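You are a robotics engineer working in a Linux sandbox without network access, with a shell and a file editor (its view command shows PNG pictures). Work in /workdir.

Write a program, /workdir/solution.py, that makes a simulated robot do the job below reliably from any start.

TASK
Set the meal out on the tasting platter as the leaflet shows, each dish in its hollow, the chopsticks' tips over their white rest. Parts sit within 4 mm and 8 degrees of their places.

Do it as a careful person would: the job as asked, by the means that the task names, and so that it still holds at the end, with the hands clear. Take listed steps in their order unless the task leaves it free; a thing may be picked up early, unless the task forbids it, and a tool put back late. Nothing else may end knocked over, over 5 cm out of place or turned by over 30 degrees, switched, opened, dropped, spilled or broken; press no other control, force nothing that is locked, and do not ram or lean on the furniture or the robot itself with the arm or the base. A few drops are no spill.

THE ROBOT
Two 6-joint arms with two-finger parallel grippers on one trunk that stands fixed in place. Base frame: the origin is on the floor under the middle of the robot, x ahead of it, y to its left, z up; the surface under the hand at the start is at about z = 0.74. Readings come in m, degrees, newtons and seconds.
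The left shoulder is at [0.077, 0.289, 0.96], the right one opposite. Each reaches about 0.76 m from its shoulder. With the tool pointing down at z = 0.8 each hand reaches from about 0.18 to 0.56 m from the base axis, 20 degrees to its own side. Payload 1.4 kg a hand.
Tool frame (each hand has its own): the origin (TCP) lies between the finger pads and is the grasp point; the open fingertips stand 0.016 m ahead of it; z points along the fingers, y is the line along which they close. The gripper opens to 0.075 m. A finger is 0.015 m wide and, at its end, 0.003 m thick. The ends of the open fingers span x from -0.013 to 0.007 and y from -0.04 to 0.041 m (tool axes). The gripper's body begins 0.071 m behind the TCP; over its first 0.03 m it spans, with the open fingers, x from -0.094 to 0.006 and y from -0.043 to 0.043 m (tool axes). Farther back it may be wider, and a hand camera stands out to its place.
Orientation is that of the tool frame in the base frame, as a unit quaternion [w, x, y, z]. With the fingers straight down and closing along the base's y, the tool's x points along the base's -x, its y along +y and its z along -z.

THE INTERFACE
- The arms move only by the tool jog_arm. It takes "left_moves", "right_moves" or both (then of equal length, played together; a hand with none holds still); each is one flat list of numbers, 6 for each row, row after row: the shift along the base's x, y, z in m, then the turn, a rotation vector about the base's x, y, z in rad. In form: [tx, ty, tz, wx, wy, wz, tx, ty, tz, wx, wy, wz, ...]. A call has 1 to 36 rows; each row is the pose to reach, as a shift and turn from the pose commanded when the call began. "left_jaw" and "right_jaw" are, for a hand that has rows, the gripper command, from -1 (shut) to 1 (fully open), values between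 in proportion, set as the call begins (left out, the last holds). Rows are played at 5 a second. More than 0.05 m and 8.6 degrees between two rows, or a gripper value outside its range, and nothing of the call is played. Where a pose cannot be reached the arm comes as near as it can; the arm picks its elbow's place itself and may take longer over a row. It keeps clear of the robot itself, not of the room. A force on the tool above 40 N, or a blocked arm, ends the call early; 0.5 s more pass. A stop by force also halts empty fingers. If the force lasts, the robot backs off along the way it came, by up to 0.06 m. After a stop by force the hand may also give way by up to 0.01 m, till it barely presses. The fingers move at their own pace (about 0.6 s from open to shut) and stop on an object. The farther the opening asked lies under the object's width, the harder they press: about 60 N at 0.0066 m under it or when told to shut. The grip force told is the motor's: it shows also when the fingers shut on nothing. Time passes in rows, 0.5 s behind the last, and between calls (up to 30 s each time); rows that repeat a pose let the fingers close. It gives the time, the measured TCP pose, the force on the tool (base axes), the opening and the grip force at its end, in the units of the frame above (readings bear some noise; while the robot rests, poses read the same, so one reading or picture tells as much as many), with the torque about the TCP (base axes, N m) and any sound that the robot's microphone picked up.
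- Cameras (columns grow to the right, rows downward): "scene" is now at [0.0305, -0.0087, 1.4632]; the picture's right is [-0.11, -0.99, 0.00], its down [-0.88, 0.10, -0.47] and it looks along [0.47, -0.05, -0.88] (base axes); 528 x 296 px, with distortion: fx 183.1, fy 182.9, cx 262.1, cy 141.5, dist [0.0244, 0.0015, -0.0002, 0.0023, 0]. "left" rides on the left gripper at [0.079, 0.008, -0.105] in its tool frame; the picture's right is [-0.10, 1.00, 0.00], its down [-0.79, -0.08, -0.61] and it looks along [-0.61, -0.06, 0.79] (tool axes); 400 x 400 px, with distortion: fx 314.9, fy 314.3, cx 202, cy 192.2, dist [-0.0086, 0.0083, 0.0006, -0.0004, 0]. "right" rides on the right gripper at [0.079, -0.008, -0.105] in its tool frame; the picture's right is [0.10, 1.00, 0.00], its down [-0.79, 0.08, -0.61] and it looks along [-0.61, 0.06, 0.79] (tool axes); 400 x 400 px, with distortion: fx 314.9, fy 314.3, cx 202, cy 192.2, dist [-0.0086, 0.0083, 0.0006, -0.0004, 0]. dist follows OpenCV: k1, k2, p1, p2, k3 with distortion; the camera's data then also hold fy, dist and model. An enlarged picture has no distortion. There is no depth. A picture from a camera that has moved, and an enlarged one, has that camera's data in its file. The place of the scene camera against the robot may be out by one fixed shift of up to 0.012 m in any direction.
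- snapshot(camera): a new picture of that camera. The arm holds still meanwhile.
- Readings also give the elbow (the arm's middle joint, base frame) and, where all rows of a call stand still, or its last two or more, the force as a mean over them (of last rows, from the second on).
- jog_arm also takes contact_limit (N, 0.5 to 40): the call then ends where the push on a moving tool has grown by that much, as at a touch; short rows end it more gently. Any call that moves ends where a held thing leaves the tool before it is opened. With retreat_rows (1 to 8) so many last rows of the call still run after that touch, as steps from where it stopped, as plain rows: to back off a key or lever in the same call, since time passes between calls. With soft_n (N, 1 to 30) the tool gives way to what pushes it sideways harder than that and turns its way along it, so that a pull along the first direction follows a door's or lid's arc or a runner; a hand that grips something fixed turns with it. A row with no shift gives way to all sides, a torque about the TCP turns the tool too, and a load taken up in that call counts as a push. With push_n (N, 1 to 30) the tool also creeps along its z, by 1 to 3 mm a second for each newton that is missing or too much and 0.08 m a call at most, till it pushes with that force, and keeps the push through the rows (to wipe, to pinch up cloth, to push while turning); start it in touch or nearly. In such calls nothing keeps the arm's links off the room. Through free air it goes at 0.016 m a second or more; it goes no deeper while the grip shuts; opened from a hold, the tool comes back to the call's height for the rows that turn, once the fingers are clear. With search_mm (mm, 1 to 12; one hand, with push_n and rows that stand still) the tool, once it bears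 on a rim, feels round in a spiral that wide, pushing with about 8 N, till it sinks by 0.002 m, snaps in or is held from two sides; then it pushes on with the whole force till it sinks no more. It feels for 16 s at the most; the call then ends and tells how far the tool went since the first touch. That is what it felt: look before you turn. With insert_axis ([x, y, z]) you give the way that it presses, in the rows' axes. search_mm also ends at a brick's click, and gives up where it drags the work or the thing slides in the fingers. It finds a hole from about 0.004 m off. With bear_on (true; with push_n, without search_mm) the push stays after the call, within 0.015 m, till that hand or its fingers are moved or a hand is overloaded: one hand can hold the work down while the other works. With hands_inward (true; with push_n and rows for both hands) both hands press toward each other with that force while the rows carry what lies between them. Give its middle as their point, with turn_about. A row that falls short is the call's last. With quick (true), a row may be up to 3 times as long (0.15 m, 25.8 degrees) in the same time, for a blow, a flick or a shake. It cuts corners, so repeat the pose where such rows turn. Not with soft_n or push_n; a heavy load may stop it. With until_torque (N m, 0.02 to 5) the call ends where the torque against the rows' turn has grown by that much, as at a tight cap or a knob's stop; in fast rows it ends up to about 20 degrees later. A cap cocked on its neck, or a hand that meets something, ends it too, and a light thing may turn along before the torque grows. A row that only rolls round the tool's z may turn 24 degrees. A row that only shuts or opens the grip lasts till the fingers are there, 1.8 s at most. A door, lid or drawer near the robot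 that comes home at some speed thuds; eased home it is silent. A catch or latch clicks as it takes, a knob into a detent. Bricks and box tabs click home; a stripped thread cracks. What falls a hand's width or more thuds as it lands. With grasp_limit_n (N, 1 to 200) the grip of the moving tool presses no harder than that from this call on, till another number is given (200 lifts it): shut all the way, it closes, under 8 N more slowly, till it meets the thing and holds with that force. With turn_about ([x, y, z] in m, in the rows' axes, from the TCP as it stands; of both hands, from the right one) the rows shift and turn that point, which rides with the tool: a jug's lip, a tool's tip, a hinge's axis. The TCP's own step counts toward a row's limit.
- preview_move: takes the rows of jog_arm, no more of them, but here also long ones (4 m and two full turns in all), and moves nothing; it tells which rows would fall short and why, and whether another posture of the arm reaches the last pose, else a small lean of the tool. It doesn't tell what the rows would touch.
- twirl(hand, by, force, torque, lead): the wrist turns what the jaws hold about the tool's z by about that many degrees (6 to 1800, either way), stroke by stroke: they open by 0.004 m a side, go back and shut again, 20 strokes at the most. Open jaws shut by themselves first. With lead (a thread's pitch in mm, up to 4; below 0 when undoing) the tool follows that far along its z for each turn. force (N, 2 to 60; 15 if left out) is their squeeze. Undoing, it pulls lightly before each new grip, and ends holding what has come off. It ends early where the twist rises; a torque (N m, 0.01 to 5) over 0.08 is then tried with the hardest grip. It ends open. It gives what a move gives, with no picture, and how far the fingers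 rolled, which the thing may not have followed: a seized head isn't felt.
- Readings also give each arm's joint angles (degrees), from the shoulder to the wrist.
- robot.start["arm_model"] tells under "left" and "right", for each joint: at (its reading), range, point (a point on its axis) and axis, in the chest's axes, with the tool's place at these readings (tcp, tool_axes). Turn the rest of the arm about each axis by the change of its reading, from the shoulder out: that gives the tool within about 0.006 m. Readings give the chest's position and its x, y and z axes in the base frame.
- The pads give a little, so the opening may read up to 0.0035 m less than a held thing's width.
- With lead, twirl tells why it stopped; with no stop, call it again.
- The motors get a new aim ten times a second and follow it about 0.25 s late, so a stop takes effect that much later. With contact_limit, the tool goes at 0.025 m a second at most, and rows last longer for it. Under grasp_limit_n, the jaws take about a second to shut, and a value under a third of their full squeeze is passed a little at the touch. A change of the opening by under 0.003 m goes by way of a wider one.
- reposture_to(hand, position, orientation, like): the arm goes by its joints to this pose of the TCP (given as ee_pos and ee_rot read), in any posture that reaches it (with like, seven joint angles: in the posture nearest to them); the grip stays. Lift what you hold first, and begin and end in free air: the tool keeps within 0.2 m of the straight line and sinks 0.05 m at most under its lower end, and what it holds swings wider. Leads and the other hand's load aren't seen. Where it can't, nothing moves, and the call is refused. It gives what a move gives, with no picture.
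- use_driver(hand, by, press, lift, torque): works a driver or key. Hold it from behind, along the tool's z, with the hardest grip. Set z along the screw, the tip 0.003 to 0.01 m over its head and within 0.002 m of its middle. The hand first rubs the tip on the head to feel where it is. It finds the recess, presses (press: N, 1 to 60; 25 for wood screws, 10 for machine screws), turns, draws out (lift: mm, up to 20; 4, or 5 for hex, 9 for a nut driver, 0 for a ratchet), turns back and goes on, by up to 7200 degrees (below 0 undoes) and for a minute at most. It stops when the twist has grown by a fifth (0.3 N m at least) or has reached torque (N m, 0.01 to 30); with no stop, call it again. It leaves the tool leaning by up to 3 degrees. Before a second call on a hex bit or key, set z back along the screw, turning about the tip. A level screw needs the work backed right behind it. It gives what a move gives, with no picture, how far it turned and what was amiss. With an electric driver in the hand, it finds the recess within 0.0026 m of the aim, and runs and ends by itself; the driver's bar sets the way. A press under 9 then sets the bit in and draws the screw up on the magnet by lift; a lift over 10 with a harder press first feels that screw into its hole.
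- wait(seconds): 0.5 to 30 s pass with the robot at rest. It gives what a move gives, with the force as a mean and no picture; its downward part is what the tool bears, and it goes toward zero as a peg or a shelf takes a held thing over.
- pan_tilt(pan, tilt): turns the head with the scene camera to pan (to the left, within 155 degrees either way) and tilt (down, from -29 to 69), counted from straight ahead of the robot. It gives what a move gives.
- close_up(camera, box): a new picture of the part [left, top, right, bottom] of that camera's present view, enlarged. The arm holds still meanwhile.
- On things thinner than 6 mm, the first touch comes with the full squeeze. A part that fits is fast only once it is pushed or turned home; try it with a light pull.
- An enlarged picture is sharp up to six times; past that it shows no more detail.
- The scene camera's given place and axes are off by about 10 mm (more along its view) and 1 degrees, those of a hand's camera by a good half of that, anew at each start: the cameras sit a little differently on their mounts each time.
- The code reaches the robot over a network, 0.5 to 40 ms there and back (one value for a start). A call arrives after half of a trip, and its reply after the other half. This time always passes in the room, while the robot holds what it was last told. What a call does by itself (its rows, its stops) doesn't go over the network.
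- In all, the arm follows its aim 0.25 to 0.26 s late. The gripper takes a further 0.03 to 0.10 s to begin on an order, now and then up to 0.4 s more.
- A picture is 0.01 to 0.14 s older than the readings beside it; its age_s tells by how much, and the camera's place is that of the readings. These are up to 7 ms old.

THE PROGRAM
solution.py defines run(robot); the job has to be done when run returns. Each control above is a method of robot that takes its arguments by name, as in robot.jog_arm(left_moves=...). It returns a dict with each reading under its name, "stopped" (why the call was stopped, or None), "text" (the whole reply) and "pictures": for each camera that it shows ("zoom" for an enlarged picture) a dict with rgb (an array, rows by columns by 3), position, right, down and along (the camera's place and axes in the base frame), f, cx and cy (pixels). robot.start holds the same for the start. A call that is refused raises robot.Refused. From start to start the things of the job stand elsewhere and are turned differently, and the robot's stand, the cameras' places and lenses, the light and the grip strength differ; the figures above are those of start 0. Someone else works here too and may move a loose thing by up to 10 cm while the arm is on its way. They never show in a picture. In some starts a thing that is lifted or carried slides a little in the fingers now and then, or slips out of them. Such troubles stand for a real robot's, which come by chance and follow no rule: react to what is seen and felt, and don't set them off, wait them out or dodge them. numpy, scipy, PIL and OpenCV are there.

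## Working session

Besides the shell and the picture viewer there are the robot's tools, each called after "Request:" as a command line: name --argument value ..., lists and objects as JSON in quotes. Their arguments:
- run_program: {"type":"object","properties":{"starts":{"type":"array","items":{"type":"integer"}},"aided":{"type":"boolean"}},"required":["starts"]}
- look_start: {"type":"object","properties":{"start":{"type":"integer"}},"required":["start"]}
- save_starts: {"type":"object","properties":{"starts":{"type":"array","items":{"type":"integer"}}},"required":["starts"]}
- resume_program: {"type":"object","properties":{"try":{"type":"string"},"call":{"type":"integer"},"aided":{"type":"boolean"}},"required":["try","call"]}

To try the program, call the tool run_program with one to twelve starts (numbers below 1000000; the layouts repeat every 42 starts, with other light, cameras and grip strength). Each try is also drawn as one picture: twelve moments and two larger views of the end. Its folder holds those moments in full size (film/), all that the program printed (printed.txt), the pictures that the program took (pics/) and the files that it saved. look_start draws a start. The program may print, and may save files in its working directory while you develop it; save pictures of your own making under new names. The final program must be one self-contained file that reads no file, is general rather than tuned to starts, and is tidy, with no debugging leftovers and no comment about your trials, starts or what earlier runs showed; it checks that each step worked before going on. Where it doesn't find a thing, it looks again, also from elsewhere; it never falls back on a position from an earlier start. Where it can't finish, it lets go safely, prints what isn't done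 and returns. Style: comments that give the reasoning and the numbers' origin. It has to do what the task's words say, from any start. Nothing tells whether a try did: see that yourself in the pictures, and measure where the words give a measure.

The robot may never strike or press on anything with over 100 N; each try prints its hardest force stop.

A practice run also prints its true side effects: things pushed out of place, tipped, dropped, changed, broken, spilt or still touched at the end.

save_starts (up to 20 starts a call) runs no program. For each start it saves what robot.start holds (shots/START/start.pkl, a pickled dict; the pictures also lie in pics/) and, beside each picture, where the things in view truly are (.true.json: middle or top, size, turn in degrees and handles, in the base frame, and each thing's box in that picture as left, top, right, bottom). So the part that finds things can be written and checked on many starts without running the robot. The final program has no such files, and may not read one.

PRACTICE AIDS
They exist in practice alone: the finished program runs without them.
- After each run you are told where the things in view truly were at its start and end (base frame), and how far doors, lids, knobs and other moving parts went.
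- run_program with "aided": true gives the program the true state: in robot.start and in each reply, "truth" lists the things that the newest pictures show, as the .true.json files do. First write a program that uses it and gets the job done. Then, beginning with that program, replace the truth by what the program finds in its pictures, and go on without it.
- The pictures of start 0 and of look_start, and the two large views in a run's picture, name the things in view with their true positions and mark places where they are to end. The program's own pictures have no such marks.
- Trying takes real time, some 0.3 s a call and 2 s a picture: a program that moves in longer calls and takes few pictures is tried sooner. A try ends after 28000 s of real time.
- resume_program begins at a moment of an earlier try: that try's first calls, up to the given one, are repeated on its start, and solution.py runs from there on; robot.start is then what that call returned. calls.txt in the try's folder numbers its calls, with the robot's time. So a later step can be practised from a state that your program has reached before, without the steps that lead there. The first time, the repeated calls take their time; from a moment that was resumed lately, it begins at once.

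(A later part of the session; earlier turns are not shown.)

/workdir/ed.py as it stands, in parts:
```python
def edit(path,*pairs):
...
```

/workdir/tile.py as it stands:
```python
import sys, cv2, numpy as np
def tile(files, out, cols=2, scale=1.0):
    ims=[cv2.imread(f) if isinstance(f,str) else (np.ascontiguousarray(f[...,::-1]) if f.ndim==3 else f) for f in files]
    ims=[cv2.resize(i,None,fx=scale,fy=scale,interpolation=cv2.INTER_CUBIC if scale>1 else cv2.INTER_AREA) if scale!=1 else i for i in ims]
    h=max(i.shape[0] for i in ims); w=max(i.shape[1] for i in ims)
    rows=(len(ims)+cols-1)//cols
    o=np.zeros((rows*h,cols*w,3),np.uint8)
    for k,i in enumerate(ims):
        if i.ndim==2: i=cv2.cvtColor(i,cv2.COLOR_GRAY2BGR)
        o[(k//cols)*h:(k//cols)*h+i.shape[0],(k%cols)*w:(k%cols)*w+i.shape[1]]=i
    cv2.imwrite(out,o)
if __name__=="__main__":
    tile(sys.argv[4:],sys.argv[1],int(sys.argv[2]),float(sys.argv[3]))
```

```bash
cd /workdir; cat src/80*
```

```text
# ---------------------------------------------------------------- finding things

TRAYS = {"left": (0.115, 0.08), "right": (0.115, 0.095)}          # half sides
LEAFLET = np.array([(x, y, z) for x, z in ((-0.004, 0), (0.15, 0.27), (0.2, 0)) for y in (-0.215, 0.215)])
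PLATE_POINTS = np.array([*product(np.linspace(0, PLATE[3], 11), np.linspace(-1, 1, 43) * PLATE[4], (0.86, PLATE[5]))])
TRAY_FLOOR = 0.004
HOLDER, HOLDER_SEAT, HOLDER_TOP = (0.065, 0.026), 0.018, 0.022
TOLERANCE = np.array([0.3, 0.04, 0.04])   # of a colour: about twice its spread over things and lights
# Large and plain things first, so that no part of them is taken for a smaller one.
SEARCH_ORDER = (LASAGNE, COOKIE, ROLL, *SUSHI.values(), POT, STICK, REST)
WHITE = 0.8                               # all that is this much brighter than the table counts as white
# Where a kind's colour is read, if not at its top: the sauce, a chopstick on its holder, and the middle
# of what is white all over.
COLOUR_LEVELS = {POT: 0.024, STICK: 0.021, ROLL: 0.024, REST: 0.017}
LIKE = 0.14                               # the least merit of its colours
SEEN = 0.55                               # the least share of a thing's edges that must be found


def is_grey(colour):
    return (np.abs(colour[..., 1] + 0.015) < 0.04) & (np.abs(colour[..., 2]) < 0.035)


def likeness(picture, points, colour):
    """From 0 to 1, how like that colour the panorama is at these points."""
    seen = sample(picture.smooth, picture.project(points))
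    return np.exp(-0.5 * (((seen - colour) / (TOLERANCE + 0.2 * np.abs(colour))) ** 2).sum(-1))


def resting(aside, up, tilt, yaw):
    return spread(aside, aside, up, tilt, tilt, yaw)


def fit_thing(kind, picture, pose, covariance):
    """The best fit from the expected pose and from searches round it. Stripes and the hollows' rims
    make false fits, so each way in which the thing may lie far off is searched apart."""
    lever = np.repeat([1, max(kind.halves) * (not kind.round)], 3)
    values, vectors = np.linalg.eigh(covariance * np.outer(lever, lever))
    steps = [covariance @ (lever * vector) / np.sqrt(value)
             for value, vector in zip(values, vectors.T) if value > (2.5 * MM) ** 2]
    starts = [pose, search(kind.shape, picture, pose, covariance)] + [
        search(kind.shape, picture, pose @ twist(way * step), covariance / 3) for step in steps for way in (-1.5, 1.5)]

    def merit(fit):
        drift = untwist(inv(pose) @ fit.pose)
        return fit.share * min(len(fit.hits) / 20, 1) - 0.005 * drift @ np.linalg.solve(covariance, drift)

    return max((Fit(kind.shape, [picture], pose, covariance, start, (4, 3, 3)) for start in starts), key=merit)


class Sight:
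    """Keeps the world up to date with what the cameras show."""

    def __init__(self, eyes, world):
        self.eyes, self.world, self.cal = eyes, world, eyes.cal
        self.area = None
        self.astray = False               # a hand's camera looked at the platter's place and missed it

    # ------------------------------------------------ the scene camera

    def survey(self):
        """Find everything anew. Both hands have to be parked."""
        close_up = self.watch_platter()
        self.read_table(self.eyes.panorama(), close_up)

    def watch_platter(self):
        riders = [apply(inv(self.cal.platter()), thing.hull) for thing in self.world.things]
        self.cal.loosen_platter(2 * MM)
        for anew in (not riders, True):
            picture = self.eyes.find_platter() if anew else self.eyes.platter_close_up(self.cal.platter())
            if self.eyes.fit_platter(picture, [apply(self.cal.platter(), hull) for hull in riders], hunt=True).good:
                return picture
        raise Trouble("the platter is not to be seen")

    def read_table(self, panorama, close_up):
        panorama.hide(PLATE_POINTS)
        self.lift_shade(panorama)
        if self.area is None:
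            self.map_room(panorama)
        self.map_table(panorama)
        before, self.world.things = self.world.things, []
        self.find_things(panorama, close_up)
        # What only a hand's camera can see still stands in the way; it is measured anew before it is taken.
        for thing in before:
            if not thing.touched and not self.on_platter(thing.pose):
                self.world.add(thing)

    def find_things(self, picture, close_up):
        """Add to the world what it lacks and this picture shows."""
        picture.hide(apply(self.leaflet, LEAFLET))
        for kind in filter(self.world.missing, SEARCH_ORDER):
            options = [(colour, *self.refine(kind, pose, close_up if self.on_platter(pose) else picture))
                       for colour, pose in self.candidates(kind, picture)]
            for colour, share, pose in sorted(options, key=lambda option: -option[0] * option[1] ** 2):
                if share > SEEN:
                    self.world.add(Thing(kind, pose))

    def on_platter(self, pose):
        return covers(self.cal.platter(), PLATTER_HALF, pose[:3, 3])

    def lift_shade(self, picture):
        """Count the brightness from the grey table's, with the robot's shadow on it evened out."""
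        light, grey = picture.colour[..., 0], is_grey(picture.colour) & (picture.hidden == 0)
        table = picture.outline(PLAN[covers(self.cal.platter(), (0.5, 0.2), PLAN)][::7]) > 0
        usual = np.median(light[grey & table] if (grey & table).sum() > 500 else light)
        weight = np.float32(grey & (light < usual + 0.25))
        # The shadow's edge runs along the picture's rows.
        total, count = (cv2.blur(cv2.blur(values, (71, 7)), (71, 7)) for values in (weight * (light - usual), weight))
        shade = np.minimum(total / (count + 0.01), 0)
        picture.balance(self.eyes.gains[picture.name] * np.exp(-1.1 * shade)[..., None])
        picture.smooth = np.minimum(cv2.GaussianBlur(picture.colour, (0, 0), 1.0) - np.float32([usual, 0, 0]), WHITE)

    def map_room(self, picture):
        """What stays where it is: the leaflet, the wall, and the part of the table that things may be on."""
        plan = sample(picture.smooth, picture.project(PLAN))
        self.site = self.cal.platter()[:3, 3]
        x, y, _ = np.moveaxis(PLAN - self.site, -1, 0)
        # The leaflet's foot is a line, 0.42 m long, with white paper behind it and the table before.
        paper = np.clip((plan[..., 0] - 0.3) / 0.4, 0, 1) * (x > -0.05) * (np.abs(y) < 0.35)
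        self.leaflet = best_match(paper, np.arange(-24, 25, 2) * DEG, lambda x, y: (np.abs(x) < 0.02) * np.where(
            (x > 0) & (np.abs(y) < 0.21), 1, -1.0 * (np.abs(y) < 0.24)))
        # The table is 1.3 m wide, with the platter within 0.07 m of its middle and 0.27 m or more from
        # its front edge. The wall is 0.1 m from its left edge; the forearm reaches 0.05 m beyond the wrist.
        ended = (is_grey(plan)[np.abs(x[:, 0]) < 0.2].mean(0) < 0.6) & (y[0] > 0.58) | (y[0] > 0.7)
        edge = PLAN[0, ended, 1].min(initial=PLAN[0, -1, 1])
        self.area = (np.abs(PLAN[..., 1] - edge + 0.65) < 0.64) & (x > -0.28) & (PLAN[..., 0] < 0.83)
        self.room = [block(self.leaflet @ shift(0.1), 0.1, 0.21, TABLE + 0.08),
                     block(self.leaflet @ shift(0.115), 0.085, 0.21, TABLE + 0.3),
                     block(shift(0.5, edge + 0.15), 1.0, 0.1, 2.0)]

    def map_table(self, picture):
        """The trays to both sides of the platter, the chopsticks' holder before it, and the bare spots."""
        pixels = picture.project(PLAN + (0, 0, 0.007))
        plan, open_view = sample(picture.smooth, pixels), self.area & (sample(picture.hidden, pixels, cv2.INTER_NEAREST) == 0)
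        x, y, _ = np.moveaxis(PLAN - self.site, -1, 0)
        warm = np.clip((plan[..., 1] - 0.03) / 0.08, 0, 1) * open_view * ~covers(self.cal.platter(), PLATTER_HALF + 0.012, PLAN)
        self.trays = []
        for side, halves in TRAYS.items():
            tray = best_match(warm * (y * SIDE[side] > 0), np.arange(-30, 31, 4) * DEG, patch(*halves, against=0.5))
            self.trays.append((tray, halves))
            warm = warm * ~covers(tray, np.add(halves, 0.012), PLAN)
        self.holder = best_match(warm * (np.abs(y) < 0.35), np.arange(0, 180, 3) * DEG, patch(*HOLDER, against=0.7), 0.1)
        self.world.fixtures = self.room + [block(self.holder, *HOLDER, TABLE + 0.004)] + [
            block(self.holder @ shift(end), 0.011, 0.028, TABLE + HOLDER_TOP) for end in (-0.055, 0.055)]
        bare = is_grey(plan) & (np.abs(plan[..., 0]) < 0.45) & open_view
        spots = (cv2.distanceTransform(np.uint8(bare), cv2.DIST_L2, 5) * CELL > 0.04) & (np.abs(y) < 0.45) & (x < 0.12)
        self.world.free_spots = PLAN[::8, ::8][spots[::8, ::8]]

    def ground(self, points):
        """The points brought down onto what lies under them: table, tray or platter."""
        z = TABLE + np.max([TRAY_FLOOR * covers(tray, halves, points) for tray, halves in self.trays]
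                           + [PLATTER_TOP * covers(self.cal.platter(), PLATTER_HALF, points)], 0)
        return np.concatenate([points[..., :2], z[..., None]], -1)

    def candidates(self, kind, picture):
        """The poses at which a kind's colours fit best, outside the things found so far, with their merits."""
        ground, halves = self.ground(PLAN), kind.halves
        top = ground + (0, 0, COLOUR_LEVELS.get(kind, kind.height - 2 * MM))
        taken = picture.hidden.copy()
        for thing in self.world.things:
            taken |= picture.outline(apply(thing.pose, thing.kind.shape.corners))
        pixels = picture.project(top)
        free = picture.inside(pixels) & (sample(taken, pixels, cv2.INTER_NEAREST) == 0)
        yaws = np.zeros(1) if kind.round else np.arange(0, 360 / max(len(kind.turns), 2), 3 if kind is STICK else 7.5) * DEG
        halves = np.array((0.075, 0.003) if kind is STICK else np.subtract(halves, 2 * MM))
        template = patch(*halves, band=0.008, against=0.0 if "side" in kind.colours else 0.5 if kind is REST else 0.3)
        merits = match(likeness(picture, top, kind.colours["top"]) * free, yaws, template, 1.42 * halves.max() + 0.015)
        merits *= self.area
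        if "middle" in kind.colours:
            merits *= cv2.blur(likeness(picture, top, kind.colours["middle"]), (3, 3))
        if "side" in kind.colours:
            toward = unit((picture.eye - ground) * (1, 1, 0)) * kind.shape.corners[0, 0]
            merits *= np.mean([likeness(picture, (ground + top) / 2 + toward @ T[:3, :3], kind.colours["side"])
                               for T in turn("z", np.array([-40, 0, 40]) * DEG)], 0)
        options = []
        for place in (self.cal.platter() @ place for there, place in PLACES if there is kind is not STICK):
            merit = merits[:, covers(place, (0.005, 0.005), PLAN)].max(initial=0)
            options += [(merit, place)] * bool(merit > LIKE)
        for _ in range(self.world.missing(kind) + 2):
            k, i, j = np.unravel_index(merits.argmax(), merits.shape)
            merit, pose = merits[k, i, j], upright(*ground[i, j], yaws[k])
            if merit < LIKE:
                break
            options.append((merit, self.as_stick(picture, raised(pose, 0.021)) if kind is STICK else pose))
            merits[:, covers(pose, halves[[0, -1]] + 0.01, PLAN)] = 0
        return options

    def as_stick(self, picture, red):
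        """A chopstick's pose from the top of its red part: which way its tip lies, and on what."""
        lines = np.stack(np.broadcast_arrays(np.arange(-0.095, -0.05, 0.003), np.arange(-8, 9)[:, None] * MM, 0), -1)

        def tip_seen(way):
            """A thin streak of bare wood, unlike what lies to both sides of it."""
            like = likeness(picture, apply(way, lines), STICK_TIP).mean(1)
            return (like[4:-4] - np.maximum(like[:-8], like[8:])).max()

        pose = max((way @ shift(-0.03) for way in (red, red @ turn("z", np.pi))), key=tip_seen)
        return self.settled(STICK, raised(pose, -STICK.height), picture)

    def settled(self, kind, pose, picture):
        """The pose slid along the line of sight till the thing rests on what is there."""
        pixel = picture.project(apply(pose, np.array([(0, 0, 0.7 * kind.height)])))

        def at(z):
            return upright(*picture.on_plane(pixel, z + 0.7 * kind.height)[0, :2], z, yaw_of(pose))

        # Where it would lie in a hollow, on the rests or on the holder, with the half sides of each.
        seats = [(self.cal.platter() @ place, (0.04, 0.016) if kind is STICK else (0.005, 0.005))
                 for there, place in PLACES if there is kind] + [(raised(self.holder, HOLDER_SEAT), (0.05, 0.025))] * (kind is STICK)
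        for seat, halves in seats:
            if covers(seat, halves, at(seat[2, 3])[:3, 3]):
                return at(seat[2, 3])
        return next(at(z) for z in TABLE + np.array([PLATTER_TOP, TRAY_FLOOR, 0]) if self.ground(at(z)[:3, 3])[2] > z - MM)

    def refine(self, kind, pose, picture):
        """A candidate's share of edges and its exact pose."""
        doubt = resting(4 * MM, 0.5 * MM, 0.7 * DEG, (2 if kind is STICK else 6) * DEG)
        fit = fit_thing(kind, picture, pose, doubt)
        fit = Fit(kind.shape, [picture], self.settled(kind, fit.pose, picture), doubt, reaches=(3, 3))
        return fit.share * min(len(fit.hits) / 20, 1), fit.pose

    # ------------------------------------------------ the hand cameras

    def look(self, arm):
        """A picture from the hand. Where it shows the platter, that sets the hand's pose right."""
        picture = self.eyes.take(arm.side)
        picture.hide(PLATE_POINTS)
        hulls = [thing.hull for thing in self.world.things]
        fit = self.eyes.fit_platter(picture, hulls)
        if not fit.good and len(fit.hits) > 60:
            self.cal.loosen_platter(3 * MM)
            fit = self.eyes.fit_platter(picture, hulls, hunt=True)
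        self.astray = len(fit.hits) > 60 and fit.share < 0.35
        return picture

    def look_round(self, arm):
        picture = self.look(arm)
        self.lift_shade(picture)
        self.find_things(picture, picture)

    def locate(self, thing, arm, sigma):
        """Measure a thing that stands before the hand."""
        picture = self.look(arm)
        distance = np.linalg.norm(thing.middle - picture.eye)
        for other in self.world.things:
            if other is not thing and (other.kind is STICK or np.linalg.norm(other.middle - picture.eye) < distance):
                picture.hide(other.hull, 1)
        turning = (1 if thing.kind is STICK else 3) * DEG
        fit = fit_thing(thing.kind, picture, thing.pose, resting(sigma, 1.5 * MM, 1.5 * DEG, turning))
        if fit.share < SEEN or fit.hits.sum() < 12:
            raise Trouble(f"the {thing.kind.name} is not where it was")
        thing.pose = fit.pose

    def in_hand(self, thing, arm, hold):
        """The hold that a thing is in, and whether it has slid from the given one. Between the pads it can
        slide, and swing about the closing line. A slide along the camera's view hardly shows, so without
        one across it, it takes a far better fit to believe in it."""
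        thing.pose = arm.pose @ inv(hold)
        picture = self.look(arm)
        thing.pose = arm.pose @ inv(hold)
        pads = hold @ shift(*PAD_MIDDLE) @ turn("y", -37 * DEG)
        to_thing = (untwist(pads @ twist(1e-6 * np.eye(6)) @ inv(pads)) / 1e-6).T
        firm, slid = (fit_thing(thing.kind, picture, thing.pose,
                                to_thing @ spread(across, 0.8 * MM, along, 0.7 * DEG, swing, 1 * DEG) @ to_thing.T)
                      for across, along, swing in ((1.2 * MM, 0.7 * MM, 1 * DEG), (5 * MM, 5 * MM, 5 * DEG)))
        aside = np.linalg.norm((firm.pose - thing.pose) @ thing.kind.middle) > 2.5 * MM
        fit = slid if slid.share > firm.share + (0.03 if aside else 0.18) else firm
        if fit.share > 0.45:
            thing.pose = fit.pose
        return inv(thing.pose) @ arm.pose, fit is slid
```

```bash
cd /workdir; cat src/90*; cat x3.py xinj.py xrec.py ed.py build.py
```

```text
# ---------------------------------------------------------------- the job

GRIP_FORCE = 12.0                         # ample for 100 g, and gentle on food
# Views of the platter that turn every joint: yaw from the bearing, pitch, lean, distance.
CALIBRATION_VIEWS = [(0, 0, 0, 0.33), (-45, 0, 0, 0.28), (45, 0, 0, 0.28), (0, 25, 0, 0.30),
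                     (0, 0, 20, 0.26), (0, 0, -20, 0.26), (-75, 0, 0, 0.24), (75, 0, 0, 0.24), (0, 35, 0, 0.2)]
# Views of the table on an arm's own side: x, y, and yaw from the bearing. The first look along the robot's front.
SEARCH_VIEWS = [(0.25, 0.05, -70), (0.27, 0.3, -100), (0.4, 0.45, 0), (0.45, 0.2, 0), (0.65, 0.35, 0), (0.6, 0.05, 0)]
# The task allows 4 mm and 8 degrees. A part that has just been put down is set right unless it is
# well within that; one that has been passed is touched again only if it has come to the limit.
WELL_IN, FAIRLY_IN, JUST_IN = (2.5 * MM, 5 * DEG), (3.2 * MM, 6.5 * DEG), (3.8 * MM, 7.5 * DEG)
TRIES, TROUBLES = 8, 25                   # the most tries for each part, and mishaps in all


def parked(side):
    """Out of the scene camera's way and the other arm's; on the left, short of the wall."""
    bearing = {"left": 42, "right": -65}[side] * DEG
    return shift(*shoulder(side)) @ turn("z", bearing) @ shift(0.21, 0, 0.045) @ pointing(0, 8 * DEG)


def nearest_turn(kind, pose):
    return kind.turns[np.abs(wrap(yaw_of(kind.turns) - yaw_of(pose))).argmin()]


def squared(kind, hold):
    """The hold after the pads have centred the thing and turned a flat side toward them."""
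    if not kind.round:
        hold = turn("z", -wrap(np.arctan2(hold[1, 1], hold[0, 1]), np.pi / 2)) @ hold
    if kind is STICK:
        middle = shift(*kind.middle[:3])
        hold = middle @ turn("x", -wrap(np.arctan2(hold[2, 1], hold[1, 1]), np.pi / 2)) @ inv(middle) @ hold
    closing = unit(hold[:3, 1] * (1, 1, 0))
    return shift(*-closing * (closing @ (hold @ (*PAD_MIDDLE, 1))[:3])) @ hold


class Part:
    """One of the leaflet's parts: its kind, its place on the platter, and how work on it stands."""

    def __init__(self, kind, place):
        self.kind, self.place = kind, place
        self.tries, self.placings, self.passed = 0, 0, False

    def limits(self):
        return JUST_IN if self.passed or self.placings > 3 else FAIRLY_IN if self.placings > 1 else WELL_IN


class Job:
    def __init__(self, robot):
        self.cal = Calibration()
        self.arms = {side: Arm(robot, side, self.cal) for side in SIDE}
        self.eyes = Eyes(robot, self.cal, self.arms)
        self.world = World(self.cal)
        self.planner = Planner(self.cal, self.world)
        self.sight = Sight(self.eyes, self.world)
        self.steps = [[Part(*part) for part in step] for step in STEPS]
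        self.hold = None                  # the tool's pose on the thing, while one is held
        self.first_hold = None            # the same when it was taken, or had last slid
        self.gripped = 0.0                # the opening when it was taken
        self.searches = 0

    # ------------------------------------------------ getting about

    def travel(self, arm, pose, thing=None):
        """Up as far as the things on the way call for, round the shoulder, and down to the pose."""
        points = HAND_POINTS + HAND_SPREAD * arm.opening
        if thing:
            points = np.r_[points, apply(inv(self.hold), thing.kind.hull)]
        blocks, here = self.world.blocks(thing), arm.pose
        enough = (4 if np.linalg.norm(arm.miss(pose)[:2]) < 0.03 else 12) * MM
        best = (-np.inf,)
        for z in np.arange(min(here[2, 3], pose[2, 3]), 1.01, 0.01):
            start, end = (arm.reached(raised(T, max(z - T[2, 3], 0))) for T in (here, pose))
            for inward in (0, 0.04, -0.04, 0.08, -0.08):
                way = arc(arm.side, start, end, inward)
                own = body_room(arm.side, arm.joints(way))
                # The way need not keep farther from the robot's body than its ends do.
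                room = min(clearance(apply(arm.reached(way), points), blocks).min(),
                           enough + min(own.min() - min(own[0], own[-1], 0.01), 0) / 3)
                if room > best[0] + 0.5 * MM:
                    best = room, start, end, inward
            if best[0] > enough - MM:
                break
        room, start, end, inward = best
        if room < 0:
            raise Trouble(f"the {arm.side} hand has no free way")
        if start[2, 3] > here[2, 3] + 2 * MM:
            arm.line(start)
        arm.swing(end, 0.13 if thing else 0.2, inward)
        if end[2, 3] > pose[2, 3] + 2 * MM:
            arm.line(pose, 0.06)

    def park(self, *sides):
        for side in sides:
            arm = self.arms[side]
            if np.linalg.norm(arm.miss(parked(side))) > 0.05:
                self.travel(arm, parked(side))

    def use(self, side):
        self.park(*(other for other in SIDE if other != side))
        return self.arms[side]

    def view(self, side, point, yaw, pitch=0, lean=0, distance=0.3):
        """Aim a hand's camera at a point as asked, or else in the most like way that there is room for."""
        bearing = bearing_of(side, point)
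        for nearer, steeper, share in [(0, 0, 1), (0.04, 0, 1), (0.04, 10, 1), (0.07, 10, 1), (0.07, 20, 1),
                                       (0.07, 20, 0.7), (0.1, 25, 0.7), (0.1, 30, 0.4)]:
            axes = pointing(bearing + share * yaw * DEG, (pitch + steeper) * DEG, lean * DEG)
            pose = viewing(side, point - nearer * turn("z", bearing)[:3, 0], distance, axes)
            pose[2, 3] = max(pose[2, 3], TABLE + 0.11)
            q = self.cal.joints(side, pose)
            if (joint_margin(q) > 0 and body_room(side, q) > 0.005
                    and clearance(hand_at(pose, FULL_OPENING), self.world.blocks()) > 0.025):
                self.travel(self.use(side), pose)
                return True
        return False

    # ------------------------------------------------ finding out how things stand

    def calibrate(self, side):
        seen = 0
        for view in CALIBRATION_VIEWS * 2:
            if seen < len(CALIBRATION_VIEWS) - 2 and self.view(
                    side, self.cal.platter()[:3, 3] + (0, 0.03 * SIDE[side], PLATTER_TOP), *view):
                picture = self.eyes.take(side)
                if seen < 2:
                    self.eyes.balance_on_wood(picture)
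                self.eyes.fit_fingertips(picture)
                seen += self.eyes.fit_platter(picture, [thing.hull for thing in self.world.things], hunt=seen < 5).good
        if seen < 3:
            raise Trouble(f"the {side} hand's camera does not make out the platter")
        self.arms[side].calibrated = True

    def survey(self):
        """Find everything with the scene camera, and with the hands' cameras what that one misses."""
        for side, arm in self.arms.items():
            if not arm.calibrated:
                self.park(*SIDE)
                self.sight.survey()
                self.calibrate(side)
        self.park(*SIDE)
        self.sight.survey()
        if not self.world.complete() and self.searches < 3:
            for (x, y, yaw), side in product(SEARCH_VIEWS, SIDE):
                if not self.world.complete() and self.view(side, np.array([x, y * SIDE[side], TABLE]), yaw * SIDE[side]):
                    self.sight.look_round(self.arms[side])
            self.searches += not self.world.complete()

    def offset(self, thing, place):
        """How far a thing is from a place on the platter: the shift of its middle, and the turn."""
        kind = thing.kind
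        error = inv(self.cal.platter() @ place) @ thing.pose
        error = error @ inv(nearest_turn(kind, error))
        turned = untwist(error)[3:] * (kind is not STICK, 1, not kind.round)
        return np.array([np.linalg.norm(error @ kind.middle - kind.middle), np.linalg.norm(turned)])

    def sitting(self, part, limits):
        return [thing for thing in self.world.things
                if thing.kind is part.kind and (self.offset(thing, part.place) < limits).all()]

    def next_move(self):
        """The easiest move of the first step that is not done: a thing and its part."""
        for step in self.steps:
            for part in step:
                part.passed = bool(self.sitting(part, part.limits()))
            # A thing that lies at a place belongs to that place, and has to be set right before all else.
            near = {part: self.sitting(part, (0.012 if part.kind is STICK else 0.022, np.inf)) for part in step}
            free = [thing for thing in self.world.things if not any(thing in things for things in near.values())]
            waiting = [part for part in step if not part.passed and part.tries < TRIES]
            moves = ([(thing, part) for part in waiting for thing in near[part]]
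                     or [(thing, part) for part in waiting for thing in free if thing.kind is part.kind])
            if moves:
                return min(moves, key=lambda move: self.planner.direct(
                    move[0], move[0].pose, self.cal.platter() @ move[1].place)[0])
        return None

    # ------------------------------------------------ taking a thing

    def take(self, arm, thing, hold):
        kind = thing.kind
        opening = opening_for(kind, hold, True)
        # The scene camera measures against the platter, so it is best for what lies on it.
        sigma = 1 * MM if self.sight.on_platter(thing.pose) and kind is not STICK else 5 * MM
        arm.jaw(opening, rows=2)
        self.travel(arm, stand_off(thing.pose @ hold))
        self.sight.locate(thing, arm, sigma)
        self.travel(arm, raised(thing.pose @ hold, kind.rise))
        self.sight.locate(thing, arm, min(sigma, 2 * MM))
        grasp = thing.pose @ hold
        if np.linalg.norm(arm.miss(grasp)[:2]) > 3 * MM:
            arm.line(raised(grasp, kind.rise), 0.04)
        if np.linalg.norm(arm.miss(grasp)[:2]) > 5 * MM:
            raise Trouble(f"the hand does not get over the {kind.name}")
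        arm.line(raised(grasp, 5 * MM), 0.04)
        for _ in range(3):
            arm.line(grasp, 0.02)
            if abs(arm.miss(grasp)[2]) < 2.2 * MM:
                break
        if np.linalg.norm(arm.miss(grasp)) > 6 * MM:
            raise Trouble(f"the fingers do not get down beside the {kind.name}")
        arm.jaw(0, rows=7, grasp_limit_n=GRIP_FORCE)
        hold = squared(kind, inv(thing.pose) @ arm.pose)
        if abs(arm.opening - (kind.width(hold) if kind is REST else 2 * min(kind.halves))) > (3.5 if kind is STICK else 6) * MM:
            arm.jaw(opening)
            raise Trouble(f"the fingers did not close on the {kind.name}")
        self.hold, self.first_hold, self.gripped = hold, hold, arm.opening
        arm.line(raised(arm.pose, 0.02), 0.04)
        self.check_hold(arm, thing)

    def holding(self, arm):
        return self.hold is not None and arm.opening > self.gripped * 0.6

    def check_hold(self, arm, thing):
        if not self.holding(arm):
            raise Trouble(f"the {thing.kind.name} has slipped out")
        self.hold, slid = self.sight.in_hand(thing, arm, self.first_hold)
        if slid:
            self.first_hold = self.hold

    # ------------------------------------------------ putting it down

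    def put(self, arm, thing, place):
        """Set the held thing down. The place is given on the platter, whose pose each picture corrects."""
        def target(near):
            cost, pose = self.planner.puts(arm.side, thing, self.hold[None], self.cal.platter() @ place, near=near)
            if not np.isfinite(cost[0]):
                raise Trouble(f"the {thing.kind.name} cannot be put down as it is held")
            return pose[0] @ self.hold

        def miss():
            return (arm.pose @ inv(self.hold) - goal @ inv(self.hold))[:3, 3]

        goal = target(None)
        self.travel(arm, raised(goal, 0.015), thing)
        for last in (False, False, False, True):
            self.check_hold(arm, thing)
            if self.sight.astray and self.sight.on_platter(self.cal.platter() @ place):
                raise Trouble("the platter is not where it was")
            goal = target(arm.pose)
            arm.line(raised(goal, 0.007), 0.02)
            if np.linalg.norm(miss()[:2]) < (6 if last else 1.8) * MM:
                # The soft arm is aimed a little under the floor, so that the thing surely stands.
                arm.line(raised(goal, -0.0015), 0.015, learn=False)
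                if miss()[2] > 1.0 * MM:
                    arm.line(raised(goal, -0.003), 0.015, learn=False)
                if last or np.linalg.norm(miss()[:2]) < 2.2 * MM and miss()[2] < 2.0 * MM:
                    return self.let_go(arm, thing)
            arm.line(raised(goal, 0.015), 0.04)
        raise Trouble(f"the hand does not get the {thing.kind.name} to its place")

    def let_go(self, arm, thing):
        thing.pose, self.hold = arm.pose @ inv(self.hold), None
        arm.jaw(min(arm.opening + 0.011, FULL_OPENING))
        arm.line(raised(arm.pose, thing.kind.rise + 0.012), 0.04)

    def back_off(self, arm, thing, origin):
        """After a trouble: what is still held goes back to where it came from, and the hand rises."""
        self.planner.failures.append((arm.side, arm.pose))
        if self.holding(arm):
            try:
                arm.line(raised(arm.pose, 0.015), 0.04)
                return self.put(arm, thing, inv(self.cal.platter()) @ origin)
            except Trouble:
                self.lay_down(arm, thing)
        self.hold = None
        arm.line(raised(arm.pose, LIFT), 0.04)

    def lay_down(self, arm, thing):
        """The last resort: straight down till the thing touches something."""
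        if self.holding(arm):
            bottom = apply(arm.pose @ inv(self.hold), thing.kind.hull)[:, 2].min()
            with suppress(Trouble):
                arm.line(raised(arm.pose, TABLE - bottom), 0.02, learn=False, contact_limit=10)
            arm.jaw(min(arm.opening + 0.011, FULL_OPENING))

    def move(self, thing, part):
        """Bring a thing to its place, or to where it can be taken better."""
        part.tries += 1
        goal, origin = self.cal.platter() @ part.place, thing.pose
        cost, side, hold = self.planner.choose(thing, goal)
        if not np.isfinite(cost):
            raise Trouble(f"the {thing.kind.name} is out of reach")
        arm = self.use(side)
        try:
            self.take(arm, thing, hold)
            direct = self.planner.puts(side, thing, self.hold[None], goal)[0][0]
            detour, spot = np.inf, None
            if direct > RELAY_COST + 0.5:
                detour, spot = self.planner.relay(side, thing, self.hold, goal, self.world.spots(thing, goal))
            relayed = detour + RELAY_COST < direct
            self.put(arm, thing, inv(self.cal.platter()) @ spot if relayed else part.place)
            part.placings += not relayed
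        except Trouble:
            self.back_off(arm, thing, origin)
            raise
        finally:
            thing.touched = True

    def work(self):
        """Look, move one thing, and look again, till nothing is left to move."""
        if self.eyes.head is None:
            for side, arm in self.arms.items():
                arm.swing(parked(side))
            self.eyes.aim_head()
        while True:
            self.survey()
            move = self.next_move()
            if move is None:
                return
            self.move(*move)

    def run(self):
        for _ in range(TROUBLES):
            try:
                self.work()
                break
            except Trouble as trouble:
                print("Looking again:", trouble)
        with suppress(Trouble):
            self.park(*SIDE)
        undone = [part.kind.name for step in self.steps for part in step if not self.sitting(part, (4 * MM, 8 * DEG))]
        print("Not done: " + ", ".join(undone) if undone else "The meal is set out.")


def run(robot):
    Job(robot).run()
NAMES={'nori':SUSHI['nori'],'cucumber':SUSHI['cucumber'],'sesame':SUSHI['sesame'],'lasagne':LASAGNE,'peanut':POT,'mint':ROLL,'small':COOKIE,'red':STICK}
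def kind_of(t): return REST if t['name']=='chopstick rest' else NAMES.get(t['name'].split()[0]) if 'tray' not in t['name'] else None
LOG=open('log.txt','w'); DATA=[]; G={}
def fm(x): return '['+' '.join('%.1f'%v for v in x)+']' if isinstance(x,np.ndarray) else '%.2f'%x if isinstance(x,float) else x
_print=print
def note(*a): _print(len(G['r'].log),*map(fm,a),file=LOG,flush=True)
def print(*a):
    note('!!',*a)
    if 'Looking' not in a[0]: _print(*a)
def truth(n=1): return list({(t['name'],tuple(t['centre'])):t for c in G['r'].log[-n:] for t in c[2].get('truth',[])}.values())
def keep(tag,pic,thing=None,arm=None,guess=None,tr=None,**k):
    j=G['j']; data=dict(rgb=np.uint8(np.clip(np.round(pic.raw),0,255)),f=pic.focal[0],fy=pic.focal[1],cx=pic.centre[0],cy=pic.centre[1],dist=pic.distortion)
    DATA.append(dict(tag=tag,call=len(G['r'].log),data=data,pose=pic.pose,name=pic.name,gains=j.eyes.gains[pic.name],kind=thing and thing.kind.name,guess=guess,tool=arm and arm.pose,opening=arm and arm.opening,truth=tr or truth(),platter=j.cal.platter(),things=[(t.kind.name,t.pose) for t in j.world.things],**k))
def rel(p,T):
    """a true point, moved by the error of the platter's estimate"""
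    pl=[t for t in T if t['name']=='tasting platter']
    if pl: G['pl']=np.array(pl[0]['centre'][:2])
    return p+np.r_[G['j'].cal.platter()[:2,3]-G['pl'],0] if 'pl' in G else p
def err(thing,T):
    c=[t for t in T if kind_of(t) is thing.kind]
    if not c: return np.zeros(0),0
    t=min(c,key=lambda t:np.linalg.norm(t['centre']-thing.middle)); return (thing.middle-rel(np.array(t['centre']),T))*1e3,t['tilt']
def wrapm(cls,name):
    def deco(f):
        old=getattr(cls,name); setattr(cls,name,lambda s,*a,**k:f(old,s,*a,**k))
    return deco
_ft=fit_thing
def fit_thing(*a): f=_ft(*a); G['fits'].append(f); return f
G['fits']=[]
@wrapm(Sight,'look')
def _(old,s,arm):
    G['pic']=p=old(s,arm); G['fits']=[]
    if s.astray: note('astray')
    return p
@wrapm(Sight,'read_table')
def _(old,s,pano,close):
    T=truth(8); old(s,pano,close); keep('pano',pano,tr=T); keep('close',close,tr=T); j=G['j']; out=[]
    for t in s.world.things:
        e,tilt=err(t,T)
        if np.linalg.norm(e)>(2.2 if s.on_platter(t.pose) else 7) or tilt>3 and t.kind is not STICK: out+=[t.kind.name[:6],e,tilt]
    if not s.world.complete(): out+=['MISSING']+[k.name for k in SEARCH_ORDER if s.world.missing(k)]
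    if out and all(a.calibrated for a in j.arms.values()): note('survey',*out)
    if 'last' in G:
        part=G.pop('last'); goal=(j.cal.platter()@part.place@part.kind.middle)[:3]; c=[t for t in s.world.things if t.kind is part.kind]; tt=[t for t in T if kind_of(t) is part.kind]
        if c:
            t=min(c,key=lambda t:np.linalg.norm(t.middle-goal)); o=j.offset(t,part.place)
            if tt: x=min(tt,key=lambda x:np.linalg.norm(x['centre']-goal)); note('  =>','seen',(t.middle-goal)*1e3,'%.0fd'%(o[1]/DEG),'true',(rel(np.array(x['centre']),T)-goal)*1e3,'tilt',x['tilt'])
            else: note('  =>','seen',(t.middle-goal)*1e3,'%.0fd'%(o[1]/DEG))
@wrapm(Sight,'look_round')
def _(old,s,arm):
    n=len(s.world.things); old(s,arm); keep('round',G['pic'],None,arm); note('round',*[x for t in s.world.things[n:] for x in (t.kind.name,err(t,truth())[0])])
@wrapm(Sight,'locate')
def _(old,s,thing,arm,sigma):
    g=thing.pose
    try: old(s,thing,arm,sigma)
    finally: keep('locate',G['pic'],thing,arm,g,sigma=sigma); note(' loc',G['fits'][-1].share,err(thing,truth())[0])
@wrapm(Sight,'in_hand')
def _(old,s,thing,arm,hold):
    h,sl=old(s,thing,arm,hold); keep('held',G['pic'],thing,arm,arm.pose@inv(hold)); e,tilt=err(thing,truth())
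    note(' held',*[f.share for f in G['fits']],'d',((inv(h)-inv(hold))@thing.kind.middle)[:3]*1e3,'e',e,tilt,'SLID'*sl); return h,sl
@wrapm(Planner,'choose')
def _(old,s,thing,goal):
    r=old(s,thing,goal); note('---',thing.kind.name,thing.pose[:2,3]*100,float(r[0]),r[1],'' if r[2] is None else 'tilt %.0f'%(180-tilt_of(thing.pose@r[2])/DEG)); return r
@wrapm(Job,'put')
def _(old,s,arm,thing,place):
    if not any(place is p for _,p in PLACES): note(' RELAY/BACK',(s.cal.platter()@place)[:3,3]*100)
    G['place']=place; old(s,arm,thing,place)
@wrapm(Job,'let_go')
def _(old,s,arm,thing):
    note(' down',((arm.pose@inv(s.hold)-s.cal.platter()@G['place'])@thing.kind.middle)[:3]*1e3,'F',float(arm.reply[arm.side+'_force'][2]),'tilt %.0f'%(180-tilt_of(arm.pose)/DEG)); old(s,arm,thing)
@wrapm(Job,'move')
def _(old,s,thing,part):
    old(s,thing,part); G['last']=part
@wrapm(Job,'back_off')
def _(old,s,arm,thing,origin):
    note(' back_off open',float(arm.opening*1e3),arm.pose[:3,3]*100); old(s,arm,thing,origin)
def run(robot):
    import traceback
    G['r']=robot=Rec(robot); G['j']=job=Job(robot)
    try: job.run()
    except Exception: note(traceback.format_exc()); _print(traceback.format_exc()[-300:])
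    finally:
        for i,c in enumerate(robot.log):
            for line in c[2]['text'].split('\n'):
                if any(w in line for w in('leant','stopped','sound','slid','heard')): _print('CALL',i+1,line[:160],file=LOG)
        LOG.flush(); pickle.dump(DATA,open('data.pkl','wb'))
# practice only: let go in mid-carry now and then, to try the recovery
RNG=np.random.default_rng()
@wrapm(Job,'travel')
def _(old,s,arm,pose,thing=None):
    G['drop']=thing is not None and G.get('drops',0)<3 and RNG.random()<(0.35 if thing.kind is STICK else 0.13)
    G['dropped']=thing or G.get('dropped')
    try: old(s,arm,pose,thing)
    finally: G['drop']=False
@wrapm(Arm,'follow')
def _(old,s,path,**k):
    if not G.get('drop') or len(path)<9: return old(s,path,**k)
    G['drop']=False; G['drops']=G.get('drops',0)+1; n=RNG.integers(2,len(path)-2); old(s,path[:n],**k)
    t=G['dropped']; note('!! INJECT',t.kind.name,(s.pose@inv(G['j'].hold))[:3,3]*100)
    old(s,path[n:n+3],**{s.side+'_jaw':float(min(2*(s.opening+0.006)/FULL_OPENING-1,1))}); s.line(raised(s.pose,0.03)); s.jaw(0)
    raise Trouble('injected slip')
@wrapm(Sight,'read_table')
def _(old,s,pano,close):
    T=truth(8); old(s,pano,close)
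    if G.get('drops',0)>G.get('told',0):
        G['told']=G['drops']; k=G['dropped'].kind; note('!! LANDED',*[str((t['centre'],t['tilt'])) for t in T if kind_of(t) is k])
import pickle
np.set_printoptions(precision=2,suppress=True,linewidth=200)
class Rec:
    """records every call"""
    def __init__(s,r): s.r=r; s.start=r.start; s.Refused=r.Refused; s.log=[]
    def __getattr__(s,n):
        def f(**k):
            o=getattr(s.r,n)(**k); s.log.append((n,k,o)); return o
        return f
def edit(path,*pairs):
    import glob
    path=glob.glob('/workdir/src/%s*'%path)[0] if path[:2].isdigit() else path
    s=open(path).read()
    for old,new in pairs:
        if isinstance(old,tuple):
            i=s.index(old[0]); old=s[i:(s.index(old[1],i) if old[1] else len(s))]
        assert s.count(old)==1,(path,old,s.count(old))
        s=s.replace(old,new)
    open(path,'w').write(s)
import sys,glob
def core(upto='99'): return "".join(open(f).read() for f in sorted(glob.glob('/workdir/src/[0-9]*.py')) if f.split('/')[-1][:2]<=upto)
if __name__=="__main__":
    extra="".join(open(f).read() for f in sys.argv[2:])
    open('/workdir/solution.py','w').write((core(sys.argv[1])+extra).rstrip()+"\n")
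```

```bash
cd /workdir; cp -r src src_bak2; cat > /tmp/e1.py <<'E'
from ed import edit
edit('30',('np.array([1.28, 1.04, 0.68])       # its colour where the table is plain grey: warmth 0.19','np.array([1.293, 1.046, 0.663])    # its colour where the table is plain grey: warmth 0.2'))
edit('80',('np.abs(colour[..., 1] + 0.015) < 0.04','np.abs(colour[..., 1]) < 0.04'))
edit('70',('{"top": (0.21, 0.12, 0.02), "side": (-1.1, 0.07, 0.07)}','{"top": (0.27, 0.14, 0.02), "side": (-1.05, 0.09, 0.075)}'),
('{"top": (0.25, 0.12, 0.03), "side": (-0.23, 0.1, 0.27)}','{"top": (0.27, 0.14, 0.035), "side": (-0.2, 0.13, 0.285)}'),
('{"top": (0.58, 0.04, 0.03), "side": (0.19, 0.05, 0.02)}','{"top": (0.62, 0.057, 0.03), "side": (0.23, 0.07, 0.027)}'),
('{"top": (0.76, -0.01, 0.01), "middle": (-0.18, 0.42, -0.44)}','{"top": (0.75, 0.02, 0.0), "middle": (-0.12, 0.46, -0.48)}'),
('{"top": (0.49, 0.09, 0.01), "side": (0.06, 0.06, 0.0)}','{"top": (0.48, 0.11, 0.014), "side": (0.15, 0.085, 0.01)}'),
('{"top": (-0.3, 0.11, -0.07)}','{"top": (-0.3, 0.13, -0.075)}'),
('{"top": (0.74, 0.01, 0.01)}','{"top": (0.745, 0.02, 0.014)}'),
('{"top": (0.78, -0.03, 0.0)}','{"top": (0.78, -0.005, 0.01)}'),
('{"top": (-0.2, 0.3, -0.28)}','{"top": (-0.2, 0.33, -0.3)}'),
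('STICK_TIP = (0.33, 0.11, 0.04)','STICK_TIP = (0.37, 0.13, 0.04)'))
edit('80',('(plan[..., 1] - 0.03) / 0.08','(plan[..., 1] - 0.045) / 0.08'))
edit('60',('(warmth - 0.06) / 0.12','(warmth - 0.07) / 0.12'))
E
python3 /tmp/e1.py; cat ev_pano.py; cat lib.py; cat t.py | head -40; ls runs
```

```text
from lib import *
import time,collections
class FakeEyes:
    def __init__(s,platter,g): s.gains={'scene':g}; s.cal=Calibration(); s.cal.put_platter(platter,1e-3)
def evaluate(d,close=None,label=''):
    p=pic_of(d); ey=FakeEyes(d['platter'],d['gains']); w=World(ey.cal); s=Sight(ey,w); opts=[]
    ref=s.refine; cand=s.candidates; col={}
    def candidates(k,p):
        o=cand(k,p); col.update({id(P):m for m,P in o}); keep.append(o); return o
    s.candidates=candidates; keep=[]
    def refine(k,pose,a):
        r=ref(k,pose,a); opts.append((k,(*r,col[id(pose)]))); return r
    s.refine=refine; t0=time.time(); s.read_table(p,pic_of(close) if close else p); dt=time.time()-t0
    out=[]; E=[]; used=set()
    for t in d['truth']:
        k=kind_of(t)
        if not k: continue
        c=[x for x in w.things if x.kind is k]; x=min(c,key=lambda x:np.linalg.norm(x.middle-t['centre'])) if c else None
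        e=(x.middle-t['centre'])*1e3 if x else np.full(3,99.); ey_=0 if k.round or not x else wrap(yaw_of(x.pose)-t['yaw']*DEG,2*np.pi/len(k.turns))/DEG
        if np.linalg.norm(e)>9 or abs(e[2])>2.6 or abs(ey_)>5: out.append(f"{k.name} at {t['centre']} tilt {t['tilt']}: e {e.round(0)} {ey_:.0f} "+' '.join('%.2f/%.2f'%(r[0],r[2]) for kk,r in opts if kk is k))
        else: E.append((k.name,*[(r[0],r[2]) for kk,r in opts if r[1] is x.pose][0],*e,ey_))
    false=[(k.name,r[0],r[2]) for k,r in opts if not any(r[1] is x.pose for x in w.things) and not any(np.linalg.norm((r[1]@k.middle)[:3]-x.middle)<0.012 for x in w.things if x.kind is k)]
    if out: print(label,'%.1fs'%dt,'; '.join(out))
    return s,p,E,false
if __name__=='__main__':
    EE=[]; F=[]
    for f in sorted(glob.glob(sys.argv[1]+'/data.pkl')):
        P=[d for d in pickle.load(open(f,'rb')) if d['tag']=='pano']
        for i in sorted({0,1%len(P),len(P)//2,len(P)-1}):
            s,p,E,false=evaluate(P[i],label=f.split('/')[1]+' %d'%i); EE+=E; F+=false
    for k in KINDS:
        a=np.array([e[1:] for e in EE if e[0]==k]); fs=['%.2f/%.2f'%x[1:] for x in sorted([x for x in F if x[0]==k and x[1]>0.5],key=lambda x:-x[2])]
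        if len(a): print('%-15s'%k,len(a),'share',np.percentile(a[:,0],[0,10,50]),'col',np.percentile(a[:,1],[0,10,50]),'mean',a[:,2:].mean(0).round(1),'sd',a[:,2:].std(0).round(1),'false',*fs[:3])
import sys,pickle,glob,numpy as np,cv2
from build import core
exec(core('89'))
from tile import tile
from dbg import *
np.set_printoptions(precision=2,suppress=True,linewidth=200)
def load(run): return pickle.load(open(glob.glob(f'/workdir/runs/{run}*/data.pkl')[0],'rb'))
def pic_of(d):
    p=Picture(d['data'],d['pose'],d['gains']); p.name=d['name']
    if d.get('tool') is not None:
        class A: opening=d['opening']
        for b in Arm.fingers(A): p.hide(apply(d['tool'],b))
    return p
KINDS={k.name:k for k in [*SUSHI.values(),LASAGNE,POT,COOKIE,ROLL,REST,STICK]}
NAMES={'nori':SUSHI['nori'],'cucumber':SUSHI['cucumber'],'sesame':SUSHI['sesame'],'lasagne':LASAGNE,'peanut':POT,'mint':ROLL,'small':COOKIE,'red':STICK}
def kind_of(t): return REST if t['name']=='chopstick rest' else NAMES.get(t['name'].split()[0]) if 'tray' not in t['name'] else None
def true_pose(d):
    k=KINDS[d['kind']]; g=d['guess']; c=[t for t in d['truth'] if kind_of(t) is k]
    if not c: return None
    mid=(g@[0,0,k.height/2,1])[:3]; t=min(c,key=lambda t:np.linalg.norm(t['centre']-mid))
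    yaw=yaw_of(g)+(0 if k.round else wrap(t['yaw']*DEG-yaw_of(g),2*np.pi/len(k.turns)))
    return upright(*t['centre'][:2],t['centre'][2]-k.height/2+(0.0005 if round(k.height*1e3)%2 else 0),yaw)
def crop(p,pose,k,size=400,margin=1.25,lines=(),gain=1.5):
    px=p.project(apply(pose,k.hull)); c=(px.min(0)+px.max(0))/2; r=np.ptp(px,axis=0).max()/2*margin
    s=size/(2*r); M=np.array([[s,0,size/2-s*c[0]],[0,s,size/2-s*c[1]]])
    im=cv2.warpAffine(p.raw,M,(size,size),flags=cv2.INTER_CUBIC); im=np.uint8(np.clip(im*gain,0,255))
    for pts,col in lines:
        for q in (pts if pts.shape[-1]==2 else p.project(pts))@M[:,:2].T+M[:,2]:
            if np.abs(q).max()<5000: cv2.circle(im,tuple(int(v) for v in np.round(q)),1,col,-1)
    return im
from ev_pano import *
import io,contextlib
C=collections.defaultdict(list); seen=set()
for f in sorted(glob.glob('runs/01[389]*/data.pkl')+glob.glob('runs/020*/data.pkl')):
    P=[d for d in pickle.load(open(f,'rb')) if d['tag']=='pano']
    for n,d in enumerate((P[1],P[-1])):
        p=pic_of(d); e=Eyes(None,None,None); e.balance_on_table(p); g=e.gains['scene']
        if n==0: print(f[5:-9],'%.3f'%((np.log(g/d['gains'])@(1,0,-1))/3),end='; ')
        ey=FakeEyes(d['platter'],g); s=Sight(ey,World(ey.cal)); p.hide(PLATE_POINTS); s.lift_shade(p)
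        pl=[t for t in d['truth'] if 'platter' in t['name']]
        if not pl: continue
        S=np.r_[d['platter'][:2,3]-pl[0]['centre'][:2],0]; at=lambda q:sample(p.smooth,p.project(q[None]))[0]
        if n==0:
            sp=apply(d['platter'],np.array([(x,y,PLATTER_TOP) for x in np.arange(-.15,.16,.01) for y in np.arange(-.1,.11,.01)])); r=sample(p.raw,p.project(sp[None]))[0]*g
            C['wood',''].append(np.median(r/r.mean(1,keepdims=True),0)); C['woodc',''].append(np.median(at(sp),0))
            for t in d['truth']:
                if 'tray' in t['name']: C['tray',''].append(np.median(at(t['centre']+S+0.06*ring(20)),0))
        for t in d['truth']:
            k=kind_of(t)
            if not k or t['tilt']>3: continue
            G=upright(*(np.array(t['centre'])+S-(0,0,k.height/2)),t['yaw']*DEG); g0=G[:3,3]; lev=COLOUR_LEVELS.get(k,k.height-.002) if k is not STICK else 0.005
            pts=np.concatenate([ring(10)*r*(k.half_x,k.half_y,0) for r in (.35,.7)]) if k is not STICK else np.outer(np.linspace(-.03,.09,12),(1,0,0))
            C[k.name,'top'].append(np.median(at(apply(G,pts+(0,0,lev))),0))
            if 'side' in k.colours:
                tw=unit((p.eye-g0)*(1,1,0))*k.shape.corners[0,0]; C[k.name,'side'].append(np.median(at(np.array([g0+(0,0,lev/2)+tw@T[:3,:3] for T in turn('z',np.array([-40,0,40])*DEG)])),0))
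            if 'middle' in k.colours: C[k.name,'middle'].append(at(g0[None]+(0,0,lev))[0])
            if k is STICK: C['tip',''].append(np.median(at(apply(G,np.outer(np.linspace(-.09,-.05,6),(1,0,0))+(0,0,.004))),0))
print()
for (n,w),v in sorted(C.items()):
    v=np.array(v); print('%-15s%-7s'%(n,w),len(v),np.median(v,0).round(3).tolist(),'5/95',np.percentile(v,5,0),np.percentile(v,95,0),KINDS[n].colours[w] if n in KINDS else '')
002_start1
003_start0
004_start1
004_start2
004_start3
004_start9
005_start0
005_start3
006_start0
006_start3
007_start1
008_start1
009_start1
010_start1
011_start13
011_start2
011_start4
011_start9
012_start4
013_start0
013_start15
013_start3
013_start4
013_start5
013_start6
013_start7
013_start8
014_start5
015_start0
015_start17
015_start2
015_start9
016_start0
016_start17
016_start9
017_start1
017_start3
018_start0
018_start1
018_start8
018_start9
019_start10
019_start15
019_start2
019_start3
019_start4
019_start5
019_start6
019_start7
020_start11
020_start12
020_start13
020_start14
020_start16
020_start17
020_start18
020_start19
```

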